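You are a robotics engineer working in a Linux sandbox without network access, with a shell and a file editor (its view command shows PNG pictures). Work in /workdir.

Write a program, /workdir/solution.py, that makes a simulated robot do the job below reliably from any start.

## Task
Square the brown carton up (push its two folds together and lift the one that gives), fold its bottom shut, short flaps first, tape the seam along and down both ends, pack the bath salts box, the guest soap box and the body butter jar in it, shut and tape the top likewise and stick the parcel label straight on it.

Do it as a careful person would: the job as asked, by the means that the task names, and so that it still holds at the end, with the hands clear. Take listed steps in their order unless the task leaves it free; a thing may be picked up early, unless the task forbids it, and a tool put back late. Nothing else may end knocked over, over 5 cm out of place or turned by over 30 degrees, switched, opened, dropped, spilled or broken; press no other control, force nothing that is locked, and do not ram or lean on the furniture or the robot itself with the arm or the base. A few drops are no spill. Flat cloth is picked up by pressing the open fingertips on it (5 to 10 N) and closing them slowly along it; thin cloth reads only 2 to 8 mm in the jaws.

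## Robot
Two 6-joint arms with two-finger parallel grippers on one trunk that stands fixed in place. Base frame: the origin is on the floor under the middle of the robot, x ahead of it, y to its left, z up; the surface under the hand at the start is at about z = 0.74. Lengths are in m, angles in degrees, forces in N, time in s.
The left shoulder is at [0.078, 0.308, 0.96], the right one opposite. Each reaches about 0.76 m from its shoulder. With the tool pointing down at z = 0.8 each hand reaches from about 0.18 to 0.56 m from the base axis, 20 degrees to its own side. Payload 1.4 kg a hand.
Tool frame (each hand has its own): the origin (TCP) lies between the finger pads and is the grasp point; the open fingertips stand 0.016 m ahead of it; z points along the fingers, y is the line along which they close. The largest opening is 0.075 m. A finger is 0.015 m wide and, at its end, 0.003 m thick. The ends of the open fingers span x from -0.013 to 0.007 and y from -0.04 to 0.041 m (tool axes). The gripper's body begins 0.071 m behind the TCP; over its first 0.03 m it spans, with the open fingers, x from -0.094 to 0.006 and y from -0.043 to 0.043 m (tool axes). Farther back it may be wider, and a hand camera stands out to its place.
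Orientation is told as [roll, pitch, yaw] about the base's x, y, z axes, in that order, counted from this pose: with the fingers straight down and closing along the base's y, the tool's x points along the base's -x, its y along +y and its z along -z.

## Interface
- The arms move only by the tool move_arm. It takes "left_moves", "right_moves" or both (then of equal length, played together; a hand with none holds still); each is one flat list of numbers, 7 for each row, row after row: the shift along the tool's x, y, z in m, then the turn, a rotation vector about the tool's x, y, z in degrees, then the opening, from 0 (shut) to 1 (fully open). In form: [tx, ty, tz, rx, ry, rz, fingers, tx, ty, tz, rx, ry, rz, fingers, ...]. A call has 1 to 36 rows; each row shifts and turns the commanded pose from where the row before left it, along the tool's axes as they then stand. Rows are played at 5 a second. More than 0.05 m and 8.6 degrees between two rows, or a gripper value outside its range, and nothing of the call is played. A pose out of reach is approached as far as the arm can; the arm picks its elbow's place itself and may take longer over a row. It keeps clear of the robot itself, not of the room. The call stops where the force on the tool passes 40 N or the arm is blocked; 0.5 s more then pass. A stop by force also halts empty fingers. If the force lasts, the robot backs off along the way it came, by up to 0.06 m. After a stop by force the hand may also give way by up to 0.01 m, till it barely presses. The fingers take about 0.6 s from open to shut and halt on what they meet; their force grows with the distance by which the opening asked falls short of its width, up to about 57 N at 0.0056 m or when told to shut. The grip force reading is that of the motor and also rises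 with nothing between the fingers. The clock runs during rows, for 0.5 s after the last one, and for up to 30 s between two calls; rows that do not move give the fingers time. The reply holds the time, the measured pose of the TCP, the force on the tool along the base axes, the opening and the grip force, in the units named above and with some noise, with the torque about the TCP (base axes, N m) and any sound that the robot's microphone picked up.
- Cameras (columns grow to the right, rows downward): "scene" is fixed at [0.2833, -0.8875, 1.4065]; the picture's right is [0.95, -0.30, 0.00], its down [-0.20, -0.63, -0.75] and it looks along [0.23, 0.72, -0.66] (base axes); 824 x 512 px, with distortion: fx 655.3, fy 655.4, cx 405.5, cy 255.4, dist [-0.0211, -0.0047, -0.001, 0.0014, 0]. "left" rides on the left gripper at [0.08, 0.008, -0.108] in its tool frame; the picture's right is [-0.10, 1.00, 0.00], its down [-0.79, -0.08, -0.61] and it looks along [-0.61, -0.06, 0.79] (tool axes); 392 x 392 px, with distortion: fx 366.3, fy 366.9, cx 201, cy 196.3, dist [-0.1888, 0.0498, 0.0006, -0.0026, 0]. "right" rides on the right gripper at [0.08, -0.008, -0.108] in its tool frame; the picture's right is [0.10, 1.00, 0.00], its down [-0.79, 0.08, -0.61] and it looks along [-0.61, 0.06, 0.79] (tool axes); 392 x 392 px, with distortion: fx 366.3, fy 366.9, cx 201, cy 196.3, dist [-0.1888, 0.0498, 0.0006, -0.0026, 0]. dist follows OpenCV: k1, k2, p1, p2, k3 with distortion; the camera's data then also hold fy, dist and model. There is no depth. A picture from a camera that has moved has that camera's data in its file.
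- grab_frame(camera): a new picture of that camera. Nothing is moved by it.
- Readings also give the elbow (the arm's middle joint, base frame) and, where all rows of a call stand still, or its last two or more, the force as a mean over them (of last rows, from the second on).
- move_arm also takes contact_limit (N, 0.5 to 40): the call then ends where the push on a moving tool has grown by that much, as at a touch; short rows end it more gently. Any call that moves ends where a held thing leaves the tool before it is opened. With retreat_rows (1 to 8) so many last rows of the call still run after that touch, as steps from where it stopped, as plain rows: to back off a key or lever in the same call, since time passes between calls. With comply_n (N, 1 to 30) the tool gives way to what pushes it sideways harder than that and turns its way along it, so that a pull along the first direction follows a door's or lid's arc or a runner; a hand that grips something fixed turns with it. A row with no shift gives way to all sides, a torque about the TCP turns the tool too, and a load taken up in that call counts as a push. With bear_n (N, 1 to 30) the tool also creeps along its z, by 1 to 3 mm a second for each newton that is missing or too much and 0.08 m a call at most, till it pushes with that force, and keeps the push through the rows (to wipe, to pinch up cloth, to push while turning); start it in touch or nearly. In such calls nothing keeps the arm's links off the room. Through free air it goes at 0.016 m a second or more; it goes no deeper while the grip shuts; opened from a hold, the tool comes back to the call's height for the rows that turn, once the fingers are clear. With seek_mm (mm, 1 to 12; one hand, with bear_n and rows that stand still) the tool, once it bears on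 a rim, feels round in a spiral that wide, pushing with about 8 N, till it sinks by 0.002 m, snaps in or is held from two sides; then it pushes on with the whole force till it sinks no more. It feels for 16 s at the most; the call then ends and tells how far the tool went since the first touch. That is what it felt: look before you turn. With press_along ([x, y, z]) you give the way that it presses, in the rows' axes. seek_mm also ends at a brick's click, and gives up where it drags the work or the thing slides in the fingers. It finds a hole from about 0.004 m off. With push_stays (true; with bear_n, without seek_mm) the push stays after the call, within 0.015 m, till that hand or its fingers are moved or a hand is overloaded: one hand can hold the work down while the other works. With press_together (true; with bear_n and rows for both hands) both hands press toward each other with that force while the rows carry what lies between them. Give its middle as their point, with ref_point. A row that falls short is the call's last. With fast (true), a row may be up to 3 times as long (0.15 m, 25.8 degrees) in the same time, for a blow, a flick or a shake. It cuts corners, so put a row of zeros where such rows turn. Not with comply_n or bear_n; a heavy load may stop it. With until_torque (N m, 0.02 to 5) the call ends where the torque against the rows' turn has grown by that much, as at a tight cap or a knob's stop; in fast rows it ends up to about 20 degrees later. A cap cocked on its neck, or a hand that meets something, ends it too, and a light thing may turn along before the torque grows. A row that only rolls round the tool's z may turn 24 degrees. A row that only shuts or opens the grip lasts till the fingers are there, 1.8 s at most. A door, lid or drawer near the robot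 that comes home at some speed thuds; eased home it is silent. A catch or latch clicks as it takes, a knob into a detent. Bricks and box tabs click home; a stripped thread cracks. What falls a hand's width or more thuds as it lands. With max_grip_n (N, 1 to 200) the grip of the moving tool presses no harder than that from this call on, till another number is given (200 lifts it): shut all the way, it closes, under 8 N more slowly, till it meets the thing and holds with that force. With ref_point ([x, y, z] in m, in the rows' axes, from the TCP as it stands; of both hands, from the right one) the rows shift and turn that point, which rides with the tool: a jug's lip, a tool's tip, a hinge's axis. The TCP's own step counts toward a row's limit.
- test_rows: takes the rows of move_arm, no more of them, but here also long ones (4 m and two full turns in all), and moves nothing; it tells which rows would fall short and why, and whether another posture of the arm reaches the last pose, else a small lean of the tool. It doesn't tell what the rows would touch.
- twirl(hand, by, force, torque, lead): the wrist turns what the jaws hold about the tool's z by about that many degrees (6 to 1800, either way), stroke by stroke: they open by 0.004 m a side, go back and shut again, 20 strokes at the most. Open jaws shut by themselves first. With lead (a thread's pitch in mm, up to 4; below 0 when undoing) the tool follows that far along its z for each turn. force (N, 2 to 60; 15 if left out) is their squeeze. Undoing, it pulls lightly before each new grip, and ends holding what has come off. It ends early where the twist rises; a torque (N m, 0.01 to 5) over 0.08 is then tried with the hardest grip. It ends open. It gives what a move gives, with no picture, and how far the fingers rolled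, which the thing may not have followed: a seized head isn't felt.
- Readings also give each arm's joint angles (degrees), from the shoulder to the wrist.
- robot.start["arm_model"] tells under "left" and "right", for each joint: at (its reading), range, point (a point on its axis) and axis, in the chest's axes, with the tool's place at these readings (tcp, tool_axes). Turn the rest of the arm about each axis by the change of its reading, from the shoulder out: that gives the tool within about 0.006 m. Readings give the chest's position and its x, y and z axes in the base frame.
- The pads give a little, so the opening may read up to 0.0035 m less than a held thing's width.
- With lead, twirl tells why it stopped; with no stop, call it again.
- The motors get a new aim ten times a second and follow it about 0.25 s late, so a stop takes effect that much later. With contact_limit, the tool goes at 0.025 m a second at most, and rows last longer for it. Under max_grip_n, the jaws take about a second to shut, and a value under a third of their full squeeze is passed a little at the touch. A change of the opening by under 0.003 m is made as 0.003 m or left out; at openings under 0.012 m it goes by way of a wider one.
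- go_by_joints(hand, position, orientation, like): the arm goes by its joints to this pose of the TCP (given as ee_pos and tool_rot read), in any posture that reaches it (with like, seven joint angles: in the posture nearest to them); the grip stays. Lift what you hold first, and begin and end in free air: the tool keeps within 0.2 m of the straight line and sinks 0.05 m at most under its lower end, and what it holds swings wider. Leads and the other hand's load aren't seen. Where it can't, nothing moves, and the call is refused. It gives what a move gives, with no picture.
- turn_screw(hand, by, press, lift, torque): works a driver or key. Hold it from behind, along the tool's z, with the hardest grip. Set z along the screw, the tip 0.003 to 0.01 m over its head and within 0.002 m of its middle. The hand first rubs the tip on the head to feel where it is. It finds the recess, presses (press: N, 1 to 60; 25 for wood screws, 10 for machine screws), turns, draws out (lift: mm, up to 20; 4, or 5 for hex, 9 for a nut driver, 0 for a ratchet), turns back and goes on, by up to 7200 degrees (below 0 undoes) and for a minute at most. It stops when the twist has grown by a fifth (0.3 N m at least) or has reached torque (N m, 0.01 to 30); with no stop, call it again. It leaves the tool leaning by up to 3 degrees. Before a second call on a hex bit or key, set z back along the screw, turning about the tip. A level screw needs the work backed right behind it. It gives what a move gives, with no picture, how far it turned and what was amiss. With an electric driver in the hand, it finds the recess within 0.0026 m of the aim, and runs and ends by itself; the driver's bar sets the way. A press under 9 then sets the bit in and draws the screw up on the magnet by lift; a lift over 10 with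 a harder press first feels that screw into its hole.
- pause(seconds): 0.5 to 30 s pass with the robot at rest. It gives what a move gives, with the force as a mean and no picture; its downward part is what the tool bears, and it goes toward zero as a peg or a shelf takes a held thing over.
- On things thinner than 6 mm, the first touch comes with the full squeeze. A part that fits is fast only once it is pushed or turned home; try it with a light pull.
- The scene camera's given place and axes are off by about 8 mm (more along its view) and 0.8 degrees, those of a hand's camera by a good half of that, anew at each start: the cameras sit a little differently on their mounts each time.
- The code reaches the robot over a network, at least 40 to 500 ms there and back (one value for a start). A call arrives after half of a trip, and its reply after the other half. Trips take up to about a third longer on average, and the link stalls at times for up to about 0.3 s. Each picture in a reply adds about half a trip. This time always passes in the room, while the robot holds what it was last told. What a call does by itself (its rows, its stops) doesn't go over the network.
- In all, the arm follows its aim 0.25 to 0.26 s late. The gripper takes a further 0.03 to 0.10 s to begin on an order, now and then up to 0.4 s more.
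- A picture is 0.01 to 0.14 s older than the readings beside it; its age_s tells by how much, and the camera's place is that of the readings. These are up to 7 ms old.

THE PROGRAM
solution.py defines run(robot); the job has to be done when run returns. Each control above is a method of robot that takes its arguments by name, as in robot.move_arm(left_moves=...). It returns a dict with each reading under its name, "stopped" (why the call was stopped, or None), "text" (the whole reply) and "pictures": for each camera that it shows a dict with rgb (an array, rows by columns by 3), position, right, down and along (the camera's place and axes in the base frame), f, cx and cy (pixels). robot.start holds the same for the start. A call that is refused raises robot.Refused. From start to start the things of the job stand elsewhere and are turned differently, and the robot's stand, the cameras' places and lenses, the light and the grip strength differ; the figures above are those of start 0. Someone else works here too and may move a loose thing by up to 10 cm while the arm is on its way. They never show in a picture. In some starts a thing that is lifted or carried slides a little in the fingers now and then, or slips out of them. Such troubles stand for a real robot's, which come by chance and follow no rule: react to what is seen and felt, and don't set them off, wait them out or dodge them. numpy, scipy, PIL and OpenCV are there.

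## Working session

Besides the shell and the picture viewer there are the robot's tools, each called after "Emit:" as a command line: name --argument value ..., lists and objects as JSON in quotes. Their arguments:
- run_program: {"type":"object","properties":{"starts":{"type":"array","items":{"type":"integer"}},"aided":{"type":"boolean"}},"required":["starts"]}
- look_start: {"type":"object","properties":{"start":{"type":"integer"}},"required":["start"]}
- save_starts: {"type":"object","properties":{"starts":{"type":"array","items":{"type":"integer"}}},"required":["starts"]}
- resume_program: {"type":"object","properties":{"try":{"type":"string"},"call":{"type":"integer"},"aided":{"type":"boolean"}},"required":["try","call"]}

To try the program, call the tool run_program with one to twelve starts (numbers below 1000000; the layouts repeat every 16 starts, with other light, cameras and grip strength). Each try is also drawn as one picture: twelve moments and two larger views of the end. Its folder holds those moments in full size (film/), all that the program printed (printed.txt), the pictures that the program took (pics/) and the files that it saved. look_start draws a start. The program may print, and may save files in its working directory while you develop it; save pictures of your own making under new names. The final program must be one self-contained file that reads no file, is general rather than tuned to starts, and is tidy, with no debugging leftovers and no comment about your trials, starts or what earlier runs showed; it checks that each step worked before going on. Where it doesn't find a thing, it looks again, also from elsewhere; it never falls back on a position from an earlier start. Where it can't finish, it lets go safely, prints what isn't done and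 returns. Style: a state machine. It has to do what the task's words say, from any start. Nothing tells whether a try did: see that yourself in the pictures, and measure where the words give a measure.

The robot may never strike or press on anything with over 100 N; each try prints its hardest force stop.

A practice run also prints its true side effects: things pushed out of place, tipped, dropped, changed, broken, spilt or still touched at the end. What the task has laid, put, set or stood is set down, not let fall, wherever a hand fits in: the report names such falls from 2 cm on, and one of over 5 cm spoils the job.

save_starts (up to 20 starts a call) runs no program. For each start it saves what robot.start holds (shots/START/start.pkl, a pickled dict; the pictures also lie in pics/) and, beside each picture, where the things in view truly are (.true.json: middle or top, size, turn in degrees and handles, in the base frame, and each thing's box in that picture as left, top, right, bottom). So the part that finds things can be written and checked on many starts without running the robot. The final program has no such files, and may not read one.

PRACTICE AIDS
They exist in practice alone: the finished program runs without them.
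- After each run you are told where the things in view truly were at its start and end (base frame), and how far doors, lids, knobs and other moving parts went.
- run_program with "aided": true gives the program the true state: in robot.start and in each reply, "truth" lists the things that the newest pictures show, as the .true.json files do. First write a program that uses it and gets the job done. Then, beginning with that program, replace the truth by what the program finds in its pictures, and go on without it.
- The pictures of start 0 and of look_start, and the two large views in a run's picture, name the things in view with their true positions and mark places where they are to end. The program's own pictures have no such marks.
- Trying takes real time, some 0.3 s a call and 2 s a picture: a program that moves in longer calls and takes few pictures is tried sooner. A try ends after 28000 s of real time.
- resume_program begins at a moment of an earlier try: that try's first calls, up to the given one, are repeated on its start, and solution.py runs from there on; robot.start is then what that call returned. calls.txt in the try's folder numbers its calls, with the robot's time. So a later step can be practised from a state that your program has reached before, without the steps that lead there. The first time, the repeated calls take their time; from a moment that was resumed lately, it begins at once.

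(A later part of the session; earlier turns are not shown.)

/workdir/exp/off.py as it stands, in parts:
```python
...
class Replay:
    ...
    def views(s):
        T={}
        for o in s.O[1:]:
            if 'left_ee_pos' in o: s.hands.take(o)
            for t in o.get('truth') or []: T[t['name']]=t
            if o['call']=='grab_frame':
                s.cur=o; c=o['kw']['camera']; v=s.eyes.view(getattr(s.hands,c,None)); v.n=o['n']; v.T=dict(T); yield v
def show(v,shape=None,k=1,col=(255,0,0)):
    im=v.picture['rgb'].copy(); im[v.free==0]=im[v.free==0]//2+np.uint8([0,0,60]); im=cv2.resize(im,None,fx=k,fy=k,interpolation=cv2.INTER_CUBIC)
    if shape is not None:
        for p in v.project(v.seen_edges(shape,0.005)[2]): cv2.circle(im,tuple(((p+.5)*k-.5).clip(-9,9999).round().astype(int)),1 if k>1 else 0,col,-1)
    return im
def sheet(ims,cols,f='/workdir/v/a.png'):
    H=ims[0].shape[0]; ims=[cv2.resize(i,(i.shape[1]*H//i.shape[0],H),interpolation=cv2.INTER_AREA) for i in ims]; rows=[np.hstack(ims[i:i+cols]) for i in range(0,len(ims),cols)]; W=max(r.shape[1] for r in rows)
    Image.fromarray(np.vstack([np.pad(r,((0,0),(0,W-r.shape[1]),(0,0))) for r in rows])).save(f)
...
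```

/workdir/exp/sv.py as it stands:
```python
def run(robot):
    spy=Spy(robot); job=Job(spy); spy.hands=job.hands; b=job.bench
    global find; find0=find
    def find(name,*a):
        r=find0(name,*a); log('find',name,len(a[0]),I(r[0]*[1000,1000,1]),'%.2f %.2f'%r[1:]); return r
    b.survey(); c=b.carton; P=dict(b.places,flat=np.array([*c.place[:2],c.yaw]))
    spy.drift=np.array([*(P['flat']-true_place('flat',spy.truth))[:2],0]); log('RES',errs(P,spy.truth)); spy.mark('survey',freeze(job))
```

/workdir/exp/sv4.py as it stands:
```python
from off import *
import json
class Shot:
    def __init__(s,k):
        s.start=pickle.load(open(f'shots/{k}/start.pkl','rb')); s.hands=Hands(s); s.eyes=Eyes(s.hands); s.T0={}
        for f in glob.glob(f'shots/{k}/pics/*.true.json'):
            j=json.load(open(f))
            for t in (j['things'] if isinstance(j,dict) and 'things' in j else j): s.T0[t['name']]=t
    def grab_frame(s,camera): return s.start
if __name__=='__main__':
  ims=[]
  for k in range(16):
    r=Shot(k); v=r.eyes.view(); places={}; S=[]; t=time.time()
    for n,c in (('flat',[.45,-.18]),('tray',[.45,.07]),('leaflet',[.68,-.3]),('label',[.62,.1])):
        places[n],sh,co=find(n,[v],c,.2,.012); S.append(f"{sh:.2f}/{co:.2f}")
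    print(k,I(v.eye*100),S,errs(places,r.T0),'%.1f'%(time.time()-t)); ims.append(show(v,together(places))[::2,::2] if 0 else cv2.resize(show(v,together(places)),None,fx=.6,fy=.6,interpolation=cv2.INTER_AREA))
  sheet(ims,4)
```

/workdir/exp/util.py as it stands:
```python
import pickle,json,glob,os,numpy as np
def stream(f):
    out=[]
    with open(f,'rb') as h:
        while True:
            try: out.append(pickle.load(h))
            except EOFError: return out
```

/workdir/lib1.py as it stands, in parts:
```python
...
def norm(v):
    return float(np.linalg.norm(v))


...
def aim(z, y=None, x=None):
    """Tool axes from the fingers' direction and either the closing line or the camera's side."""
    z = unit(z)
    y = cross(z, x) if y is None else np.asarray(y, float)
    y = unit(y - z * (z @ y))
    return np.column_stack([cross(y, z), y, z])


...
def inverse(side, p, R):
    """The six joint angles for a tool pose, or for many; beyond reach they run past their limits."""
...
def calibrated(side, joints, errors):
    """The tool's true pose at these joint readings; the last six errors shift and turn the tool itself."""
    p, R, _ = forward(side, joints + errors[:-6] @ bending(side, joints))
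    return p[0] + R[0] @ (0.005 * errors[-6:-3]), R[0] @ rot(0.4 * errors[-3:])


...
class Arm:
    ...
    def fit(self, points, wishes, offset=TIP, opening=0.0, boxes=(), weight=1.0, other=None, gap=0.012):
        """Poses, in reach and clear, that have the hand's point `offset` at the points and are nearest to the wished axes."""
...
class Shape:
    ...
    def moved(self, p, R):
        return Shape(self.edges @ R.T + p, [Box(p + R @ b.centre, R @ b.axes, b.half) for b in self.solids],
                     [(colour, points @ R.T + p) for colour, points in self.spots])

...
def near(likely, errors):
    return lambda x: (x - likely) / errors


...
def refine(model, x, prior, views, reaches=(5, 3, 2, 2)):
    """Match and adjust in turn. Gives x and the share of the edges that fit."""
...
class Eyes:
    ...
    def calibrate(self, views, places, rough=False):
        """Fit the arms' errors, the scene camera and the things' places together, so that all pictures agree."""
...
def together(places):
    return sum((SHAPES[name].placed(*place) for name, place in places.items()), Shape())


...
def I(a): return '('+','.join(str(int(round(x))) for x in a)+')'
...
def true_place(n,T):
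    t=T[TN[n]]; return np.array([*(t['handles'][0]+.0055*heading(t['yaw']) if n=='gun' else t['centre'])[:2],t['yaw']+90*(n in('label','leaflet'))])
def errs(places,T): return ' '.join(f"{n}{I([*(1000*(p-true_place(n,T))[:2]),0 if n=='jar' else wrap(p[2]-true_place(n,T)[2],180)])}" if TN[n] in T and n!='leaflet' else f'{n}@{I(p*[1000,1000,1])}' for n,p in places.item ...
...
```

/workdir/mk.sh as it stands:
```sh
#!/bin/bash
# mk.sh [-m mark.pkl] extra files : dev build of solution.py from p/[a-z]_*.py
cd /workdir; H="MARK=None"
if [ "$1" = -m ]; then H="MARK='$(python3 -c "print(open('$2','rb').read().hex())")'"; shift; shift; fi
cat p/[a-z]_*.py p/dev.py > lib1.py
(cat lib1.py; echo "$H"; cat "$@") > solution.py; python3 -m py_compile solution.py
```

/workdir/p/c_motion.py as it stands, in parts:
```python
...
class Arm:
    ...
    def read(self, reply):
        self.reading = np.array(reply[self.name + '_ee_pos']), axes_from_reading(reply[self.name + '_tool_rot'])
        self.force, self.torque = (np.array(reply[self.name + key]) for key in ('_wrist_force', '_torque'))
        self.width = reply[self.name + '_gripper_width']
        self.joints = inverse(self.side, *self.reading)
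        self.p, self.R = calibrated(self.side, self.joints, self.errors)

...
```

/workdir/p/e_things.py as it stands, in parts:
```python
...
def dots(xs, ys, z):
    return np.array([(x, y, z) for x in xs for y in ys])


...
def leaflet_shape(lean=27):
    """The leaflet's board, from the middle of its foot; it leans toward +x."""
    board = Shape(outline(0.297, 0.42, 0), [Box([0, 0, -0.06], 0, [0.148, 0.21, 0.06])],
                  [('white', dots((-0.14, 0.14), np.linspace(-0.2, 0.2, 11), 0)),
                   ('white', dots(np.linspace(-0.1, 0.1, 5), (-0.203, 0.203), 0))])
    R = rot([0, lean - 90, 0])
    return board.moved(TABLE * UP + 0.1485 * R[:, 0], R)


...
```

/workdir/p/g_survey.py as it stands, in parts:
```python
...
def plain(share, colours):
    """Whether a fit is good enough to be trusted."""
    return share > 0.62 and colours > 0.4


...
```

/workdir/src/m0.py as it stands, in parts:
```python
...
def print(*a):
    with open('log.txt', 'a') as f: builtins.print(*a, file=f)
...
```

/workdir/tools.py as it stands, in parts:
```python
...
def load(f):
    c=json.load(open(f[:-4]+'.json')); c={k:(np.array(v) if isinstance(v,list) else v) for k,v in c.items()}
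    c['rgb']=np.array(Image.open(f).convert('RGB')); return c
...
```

```bash
cd /workdir; python3 - <<'E'
def sub(f,a,b,n=1):
    s=open(f).read(); assert a in s,(f,a); open(f,'w').write(s.replace(a,b,n))
sub('p/g_survey.py',"return share > 0.62 and colours > 0.4","return share + 0.5 * min(colours, 0.6) > 0.85")
sub('p/d_vision.py',"    'dark':","    'paper': (0, 180, 0, 0.24, 0.45, 1),\n    'dark':")
sub('p/e_things.py',"[('white', dots((-0.14, 0.14), np.linspace(-0.2, 0.2, 11), 0)),\n                   ('white',","[('paper', dots((-0.14, 0.14), np.linspace(-0.2, 0.2, 11), 0)),\n                   ('paper',")
E
./mk.sh exp/sv.py;  python3 exp/sv4.py | awk '{print $1,$5,$9}' | tr '\n' ';'
```

```text
0 '0.60/0.88', leaflet@(725,-257,2);1 '0.70/0.90', leaflet@(778,-343,14);2 '0.80/0.94', leaflet@(725,-182,-14);3 '0.93/0.67', leaflet@(668,-249,1);4 '0.88/0.94', leaflet@(714,-206,6);5 '0.76/0.94', leaflet@(726,-240,0);6 '0.62/0.91', leaflet@(684,-216,-5);7 '0.63/0.84', leaflet@(636,-242,0);8 '0.76/0.83', leaflet@(764,-266,-5);9 '0.89/0.94', leaflet@(744,-328,-13);10 '0.75/0.97', leaflet@(674,-176,6);11 '0.91/0.50', leaflet@(749,-215,-10);12 '0.91/0.94', leaflet@(676,-323,5);13 '0.57/0.94', leaflet@(754,-384,5);14 '0.83/0.94', leaflet@(738,-274,2);15 '0.75/1.00', leaflet@(729,-287,-3);
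```

Emit:
run_program --starts '[6,9,13]' --aided true

```text
start 6: the program ran to its end; ended at 145 s after 82 calls; force stops 0; side effects: none; picture: runs/071_start6/film.png
truly, at the start (base frame, m): brown carton middle [0.374, -0.185, 0.742], turned -92.0 degrees; bath salts box middle [0.44, 0.097, 0.763], turned -87.0 degrees; brown carton inside top [0.33, -0.183, 0.828], turned -92.0 degrees; guest soap box middle [0.343, 0.133, 0.759], turned -87.0 degrees; body butter jar middle [0.349, 0.036, 0.764], turned -87.0 degrees; parcel label middle [0.562, 0.106, 0.815], turned -91.0 degrees; brown carton left wall middle [0.375, -0.15, 0.749], turned to 2.0 degrees (shut 90.0, open 0.0); brown carton left bottom flap middle [0.285, -0.147, 0.749], turned to 0.0 degrees (shut 90.0, open 0.0); brown carton front bottom flap middle [0.28, -0.182, 0.742], turned to 0.0 degrees (shut 90.0, open 0.0); toiletries tray middle [0.39, 0.094, 0.745], turned -87.0 degrees; brown carton left top flap middle [0.465, -0.152, 0.749], turned to 0.0 degrees (shut 90.0, open 0.0); brown carton front top flap middle [0.468, -0.187, 0.742], turned to 0.0 degrees (shut 90.0, open 0.0); brown carton back wall middle [0.369, -0.355, 0.752], turned to 178.0 degrees (shut 90.0, open 0.0); brown carton back bottom flap middle [0.276, -0.352, 0.752], turned to 0.0 degrees (shut 90.0, open 0.0); brown carton right wall middle [0.369, -0.39, 0.745], turned to 2.0 degrees (shut 90.0, open 0.0); brown carton back top flap middle [0.463, -0.357, 0.752], turned to 0.0 degrees (shut 90.0, open 0.0)
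truly, at the end (base frame, m): brown carton middle [0.374, -0.185, 0.742], turned -92.0 degrees; bath salts box middle [0.44, 0.097, 0.763], turned -87.0 degrees; brown carton inside top [0.33, -0.183, 0.828], turned -92.0 degrees; guest soap box middle [0.343, 0.133, 0.759], turned -87.0 degrees; body butter jar middle [0.349, 0.036, 0.764], turned -87.0 degrees; parcel label middle [0.562, 0.106, 0.815], turned -91.0 degrees; blue tape gun middle [0.448, -0.587, 0.769], turned -7.0 degrees; toiletries tray middle [0.39, 0.094, 0.745], turned -87.0 degrees; brown carton right bottom flap middle [0.279, -0.387, 0.745], turned to -0.0 degrees (shut 90.0, open 0.0); brown carton right wall middle [0.369, -0.39, 0.745], turned to 2.0 degrees (shut 90.0, open 0.0); label feeder middle [0.588, 0.105, 0.777], turned -91.0 degrees; brown carton back bottom flap middle [0.276, -0.352, 0.752], turned to 0.0 degrees (shut 90.0, open 0.0); brown carton back wall middle [0.369, -0.355, 0.752], turned to 178.0 degrees (shut 90.0, open 0.0); brown carton right top flap middle [0.458, -0.392, 0.745], turned to -0.0 degrees (shut 90.0, open 0.0); brown carton back top flap middle [0.463, -0.357, 0.752], turned to 0.0 degrees (shut 90.0, open 0.0)
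truly, parts that move: brown carton left wall turns from 90 (shut) to 0 (open) degrees: 2 at the start, 2 to 2 on the way, 2 at the end; brown carton left bottom flap turns from 90 (shut) to 0 (open) degrees: 0 at the start, 0 to 0 on the way, 0 at the end; brown carton front bottom flap turns from 90 (shut) to 0 (open) degrees: 0 at the start, 0 to 0 on the way, 0 at the end; brown carton left top flap turns from 90 (shut) to 0 (open) degrees: 0 at the start, 0 to 0 on the way, 0 at the end; brown carton front top flap turns from 90 (shut) to 0 (open) degrees: 0 at the start, 0 to 0 on the way, 0 at the end; brown carton back wall turns from 90 (shut) to 0 (open) degrees: 178 at the start, 178 to 178 on the way, 178 at the end; brown carton back bottom flap turns from 90 (shut) to 0 (open) degrees: 0 at the start, 0 to 0 on the way, 0 at the end; brown carton right wall turns from 90 (shut) to 0 (open) degrees: 2 at the start, 2 to 2 on the way, 2 at the end

start 9: the program ran to its end; ended at 139 s after 79 calls; force stops 0; side effects: none; picture: runs/071_start9/film.png
truly, at the start (base frame, m): brown carton middle [0.407, -0.266, 0.742], turned -83.0 degrees; bath salts box middle [0.49, 0.0, 0.763], turned -90.0 degrees; brown carton inside top [0.363, -0.272, 0.828], turned -83.0 degrees; guest soap box middle [0.395, 0.042, 0.759], turned -90.0 degrees; body butter jar middle [0.395, -0.055, 0.764], turned -90.0 degrees; parcel label middle [0.618, 0.006, 0.815], turned -109.0 degrees; brown carton left bottom flap middle [0.314, -0.243, 0.749], turned to 0.0 degrees (shut 90.0, open 0.0); brown carton front bottom flap middle [0.314, -0.278, 0.742], turned to 0.0 degrees (shut 90.0, open 0.0); brown carton left wall middle [0.403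, -0.232, 0.749], turned to 2.0 degrees (shut 90.0, open 0.0); brown carton back bottom flap middle [0.335, -0.447, 0.752], turned to 0.0 degrees (shut 90.0, open 0.0); brown carton left top flap middle [0.492, -0.221, 0.749], turned to 0.0 degrees (shut 90.0, open 0.0); brown carton front top flap middle [0.5, -0.255, 0.742], turned to 0.0 degrees (shut 90.0, open 0.0); brown carton back wall middle [0.428, -0.435, 0.752], turned to 178.0 degrees (shut 90.0, open 0.0); brown carton right bottom flap middle [0.343, -0.481, 0.745], turned to -0.0 degrees (shut 90.0, open 0.0); brown carton back top flap middle [0.521, -0.423, 0.752], turned to 0.0 degrees (shut 90.0, open 0.0); toiletries tray middle [0.44, 0.0, 0.745], turned -90.0 degrees
truly, at the end (base frame, m): brown carton middle [0.407, -0.266, 0.742], turned -83.0 degrees; bath salts box middle [0.49, 0.0, 0.763], turned -90.0 degrees; brown carton inside top [0.363, -0.272, 0.828], turned -83.0 degrees; guest soap box middle [0.395, 0.042, 0.759], turned -90.0 degrees; body butter jar middle [0.395, -0.055, 0.764], turned -90.0 degrees; parcel label middle [0.618, 0.006, 0.815], turned -109.0 degrees; blue tape gun middle [0.467, -0.641, 0.769], turned 17.0 degrees; brown carton right wall middle [0.432, -0.47, 0.745], turned to 2.0 degrees (shut 90.0, open 0.0); brown carton right top flap middle [0.522, -0.459, 0.745], turned to -0.0 degrees (shut 90.0, open 0.0); brown carton back wall middle [0.428, -0.435, 0.752], turned to 178.0 degrees (shut 90.0, open 0.0); brown carton back top flap middle [0.521, -0.423, 0.752], turned to 0.0 degrees (shut 90.0, open 0.0); brown carton right bottom flap middle [0.343, -0.481, 0.745], turned to -0.0 degrees (shut 90.0, open 0.0); brown carton back bottom flap middle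 [0.335, -0.447, 0.752], turned to 0.0 degrees (shut 90.0, open 0.0); toiletries tray middle [0.44, 0.0, 0.745], turned -90.0 degrees; powder drawer middle [0.41, 0.086, 0.627], turned -90.0 degrees; carton leaflet middle [0.798, -0.37, 0.873], turned -104.0 degrees
truly, parts that move: brown carton left bottom flap turns from 90 (shut) to 0 (open) degrees: 0 at the start, 0 to 0 on the way, 0 at the end; brown carton front bottom flap turns from 90 (shut) to 0 (open) degrees: 0 at the start, 0 to 0 on the way, 0 at the end; brown carton left wall turns from 90 (shut) to 0 (open) degrees: 2 at the start, 2 to 2 on the way, 2 at the end; brown carton back bottom flap turns from 90 (shut) to 0 (open) degrees: 0 at the start, 0 to 0 on the way, 0 at the end; brown carton left top flap turns from 90 (shut) to 0 (open) degrees: 0 at the start, 0 to 0 on the way, 0 at the end; brown carton front top flap turns from 90 (shut) to 0 (open) degrees: 0 at the start, 0 to 0 on the way, 0 at the end; brown carton back wall turns from 90 (shut) to 0 (open) degrees: 178 at the start, 178 to 178 on the way, 178 at the end; brown carton right bottom flap turns from 90 (shut) to 0 (open) degrees: -0 at the start, -0 to -0 on the way, -0 at the end

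start 13: the program ran to its end; ended at 144 s after 88 calls; force stops 0; side effects: none; picture: runs/071_start13/film.png
truly, at the start (base frame, m): brown carton middle [0.538, -0.282, 0.742], turned -82.0 degrees; bath salts box middle [0.559, -0.007, 0.763], turned -87.0 degrees; brown carton inside top [0.494, -0.288, 0.828], turned -82.0 degrees; guest soap box middle [0.462, 0.031, 0.759], turned -87.0 degrees; body butter jar middle [0.466, -0.066, 0.764], turned -87.0 degrees; parcel label middle [0.676, -0.039, 0.815], turned -87.0 degrees; brown carton left bottom flap middle [0.444, -0.259, 0.749], turned to 0.0 degrees (shut 90.0, open 0.0); brown carton front bottom flap middle [0.445, -0.295, 0.742], turned to 0.0 degrees (shut 90.0, open 0.0); brown carton left wall middle [0.533, -0.247, 0.749], turned to 2.0 degrees (shut 90.0, open 0.0); brown carton back bottom flap middle [0.469, -0.463, 0.752], turned to 0.0 degrees (shut 90.0, open 0.0); brown carton right bottom flap middle [0.477, -0.497, 0.745], turned to -0.0 degrees (shut 90.0, open 0.0); brown carton left top flap middle [0.622, -0.234, 0.749], turned to 0.0 degrees (shut 90.0, open 0.0); toiletries tray middle [0.509, -0.009, 0.745], turned -87.0 degrees; brown carton back wall middle [0.562, -0.45, 0.752], turned to 178.0 degrees (shut 90.0, open 0.0); brown carton front top flap middle [0.631, -0.269, 0.742], turned to 0.0 degrees (shut 90.0, open 0.0); brown carton right wall middle [0.567, -0.485, 0.745], turned to 2.0 degrees (shut 90.0, open 0.0)
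truly, at the end (base frame, m): brown carton middle [0.538, -0.282, 0.742], turned -82.0 degrees; bath salts box middle [0.559, -0.007, 0.763], turned -87.0 degrees; brown carton inside top [0.494, -0.288, 0.828], turned -82.0 degrees; guest soap box middle [0.462, 0.031, 0.759], turned -87.0 degrees; body butter jar middle [0.466, -0.066, 0.764], turned -87.0 degrees; parcel label middle [0.676, -0.039, 0.815], turned -87.0 degrees; blue tape gun middle [0.536, -0.665, 0.769], turned -24.0 degrees; brown carton right bottom flap middle [0.477, -0.497, 0.745], turned to -0.0 degrees (shut 90.0, open 0.0); brown carton back bottom flap middle [0.469, -0.463, 0.752], turned to 0.0 degrees (shut 90.0, open 0.0); brown carton right wall middle [0.567, -0.485, 0.745], turned to 2.0 degrees (shut 90.0, open 0.0); brown carton back wall middle [0.562, -0.45, 0.752], turned to 178.0 degrees (shut 90.0, open 0.0); toiletries tray middle [0.509, -0.009, 0.745], turned -87.0 degrees; brown carton right top flap middle [0.656, -0.472, 0.745], turned to -0.0 degrees (shut 90.0, open 0.0); brown carton back top flap middle [0.655, -0.437, 0.752], turned to 0.0 degrees (shut 90.0, open 0.0); brown carton front bottom flap middle [0.445, -0.295, 0.742], turned to 0.0 degrees (shut 90.0, open 0.0)
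truly, parts that move: brown carton left bottom flap turns from 90 (shut) to 0 (open) degrees: 0 at the start, 0 to 0 on the way, 0 at the end; brown carton front bottom flap turns from 90 (shut) to 0 (open) degrees: 0 at the start, 0 to 0 on the way, 0 at the end; brown carton left wall turns from 90 (shut) to 0 (open) degrees: 2 at the start, 2 to 2 on the way, 2 at the end; brown carton back bottom flap turns from 90 (shut) to 0 (open) degrees: 0 at the start, 0 to 0 on the way, 0 at the end; brown carton right bottom flap turns from 90 (shut) to 0 (open) degrees: -0 at the start, -0 to -0 on the way, -0 at the end; brown carton left top flap turns from 90 (shut) to 0 (open) degrees: 0 at the start, 0 to 0 on the way, 0 at the end; brown carton back wall turns from 90 (shut) to 0 (open) degrees: 178 at the start, 178 to 178 on the way, 178 at the end; brown carton front top flap turns from 90 (shut) to 0 (open) degrees: 0 at the start, 0 to 0 on the way, 0 at the end
```

```bash
cd /workdir; for s in 6 9 13; do grep -E "find|RES|rror|reach|meet" runs/071_start$s/log.txt | cut -c1-220 | tr '\n' ';'; echo; done
```

```text
find flat 1 (369,-189,-92) 0.93 1.00;find tray 1 (388,87,92) 0.92 0.61;find gun 1 (354,-605,-4) 0.99 1.00;find salts 6 (443,101,94) 0.74 0.92;find soap 6 (344,137,95) 0.77 0.67;find jar 6 (352,40,2) 0.86 0.80;find label 6 (566,111,-1) 0.86 0.90;find tray 6 (391,98,92) 0.82 0.59;find leaflet 6 (671,-212,-5) 0.85 0.99;RES gun(6,4,0) salts(3,4,1) soap(3,4,1) jar(3,4,0) label(3,4,0) tray(1,4,-1) leaflet@(671,-212,-5) flat(5,4,1);
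find flat 1 (419,-250,-82) 0.83 1.00;find tray 1 (454,17,1) 0.75 0.69;find gun 1 (392,-713,21) 0.68 1.00;find salts 6 (486,-7,89) 0.60 0.86;find soap 6 (392,40,90) 0.63 0.74;find jar 6 (390,-60,1) 0.68 0.82;find label 6 (611,-2,-21) 0.63 0.96;find tray 6 (432,-7,89) 0.81 0.61;find leaflet 6 (696,-357,-15) 0.81 0.97;RES gun(-18,-7,0) salts(-5,-7,-1) soap(-5,-5,-2) jar(-6,-6,0) label(-4,-10,-2) tray(-8,-7,-1) leaflet@(696,-357,-15) flat(-12,-7,-1);
find flat 1 (530,-273,-83) 0.80 1.00;find tray 1 (496,6,5) 0.88 0.55;find gun 1 (436,-641,-25) 0.44 0.72;find gun 1 (434,-641,-21) 0.62 0.83;find salts 6 (565,1,94) 0.81 1.00;find soap 6 (467,37,93) 0.72 0.96;find jar 6 (473,-59,1) 0.83 0.84;find label 6 (681,-30,3) 0.75 0.75;find tray 6 (507,0,94) 0.79 0.60;find leaflet 6 (762,-381,9) 0.81 0.99;RES gun(14,8,1) salts(0,11,1) soap(0,8,1) jar(2,9,0) label(1,13,1) tray(-2,9,1) leaflet@(762,-381,9) flat(7,11,1);
```

```bash
cd /workdir; cat > exp/sv5.py <<'E'
from off import *
import lib1
ims=[]
for st in sys.argv[2:]:
    run=f'runs/{sys.argv[1]}_start{st}'; r=Replay(run); M=pickle.load(open(run+'/mark_survey.pkl','rb')); S=M['state']; e=r.eyes; arms=(r.hands.left,r.hands.right)
    V=[v for v in r.views() if v.n<=M['n']]
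    print(st,'mount shift',[I(1000*(S['mounts'][a.name][0]-e.mounts[a][0])) for a in arms],'max offs',np.abs(S['errors'][:54].reshape(2,-1)[:,:6]*2).max(1).round(1))
    for a in arms: e.mounts[a]=S['mounts'][a.name]
    e.errors=S['errors']; c=S['carton']; P={k:v for k,v in S['bench']['places'].items() if k not in('tray','leaflet')}; P['flat']=np.array([*c['place'][:2],c['yaw']])
    sh=e.calibrate(V,P); print('  again %.2f'%sh,errs(P,M['truth'])); G=together(P); E=[]
    for v in V:
        p0=(v.eye,v.axes); x,s=refine(lambda x:(G.moved(x@p0[1][:,:2].T,np.eye(3)),[p0]),np.zeros(2),near(0,.01),[v]); E.append(f'{norm(x)*1000:.0f}/{s*10:.0f}')
    print('  resid',*E)
    if st=='9': ims=[show(V[i],G) for i in (1,2,4,6,8,10,13,14,17,20,22,24)]
    E0=[a.errors.copy() for a in arms]; Q={n:true_place(n,M['truth']) for n in P}; n0=lib1.near
    lib1.near=lambda x,s:n0(x,np.where(s==.03,.0005,np.where(s==8,.5,s)))
    for n in ('flat',): pass
    sh=e.calibrate(V,Q,True); Q={n:true_place(n,M['truth']) for n in P}; sh=e.calibrate(V,Q); lib1.near=n0; out=[]
    for a,e0 in zip(arms,E0):
        for n,z,d in (('soap',.77,[0,0,-1]),('flat',.93,[.5,-.6*(a.side>0),-.7]),('gun',.77,[0,0,-1])):
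            if n=='gun' and a.side>0: continue
            p,R,_=a.fit([np.array([*P[n][:2],z])],aim(d,y=[0,1,0]))[0]; j=inverse(a.side,p,R)
            out.append(a.name[0]+n+I(1000*((calibrated(a.side,j,a.errors)[0]-[*Q[n][:2],0])-(calibrated(a.side,j,e0)[0]-[*P[n][:2],0]))))
    print('  pinned %.2f'%sh,*out)
if ims: sheet(ims,4)
E
python3 exp/sv5.py 071 6 9 13
```

```text
6 mount shift ['(1,-1,-8)', '(-4,1,3)'] max offs [1.  1.8]
  again 0.77 gun(6,4,0) salts(3,4,1) soap(3,5,1) jar(3,4,0) label(3,4,0) flat(5,4,1)
  resid 0/9 1/6 1/8 0/4 1/3 1/3 0/6 0/2 1/4 1/5 1/4 0/2 1/4 0/4 0/3 1/4 0/3 1/5 1/6 0/3 0/8 0/5 0/3 0/7 0/4 1/8 0/9
  pinned 0.75 lsoap(1,1,-1) lflat(0,0,0) rsoap(1,2,3) rflat(0,-1,0) rgun(-1,0,4)
9 mount shift ['(-7,-4,2)', '(5,3,-2)'] max offs [3.5 2.1]
  again 0.75 gun(-19,-7,0) salts(-5,-7,-1) soap(-5,-5,-2) jar(-7,-6,0) label(-4,-10,-2) flat(-13,-7,-1)
  resid 0/8 0/3 0/8 1/4 1/4 1/4 0/7 1/3 0/5 1/4 1/5 0/3 0/6 1/5 0/5 1/4 1/4 0/5 1/7 1/5 1/2 1/7 0/2 0/5 1/3 0/7 0/8
  pinned 0.69 lsoap(1,2,-1) lflat(4,0,-1) rsoap(2,0,0) rflat(1,-1,1) rgun(3,0,1)
13 mount shift ['(4,-1,-4)', '(0,2,-9)'] max offs [2.2 4. ]
  again 0.81 gun(14,10,1) salts(1,12,1) soap(0,10,1) jar(2,10,0) label(1,15,1) flat(7,12,1)
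  resid 0/8 1/7 1/9 1/4 1/5 0/6 0/8 0/5 0/4 0/6 1/5 0/7 1/4 1/5 2/5 1/5 0/3 1/5 1/4 1/8 1/8 1/6 1/4 1/7 0/5 1/7 1/5 0/5 0/7
  pinned 0.79 lsoap(-1,0,-1) lflat(-2,1,1) rsoap(3,0,2) rflat(0,0,3) rgun(1,-1,2)
```

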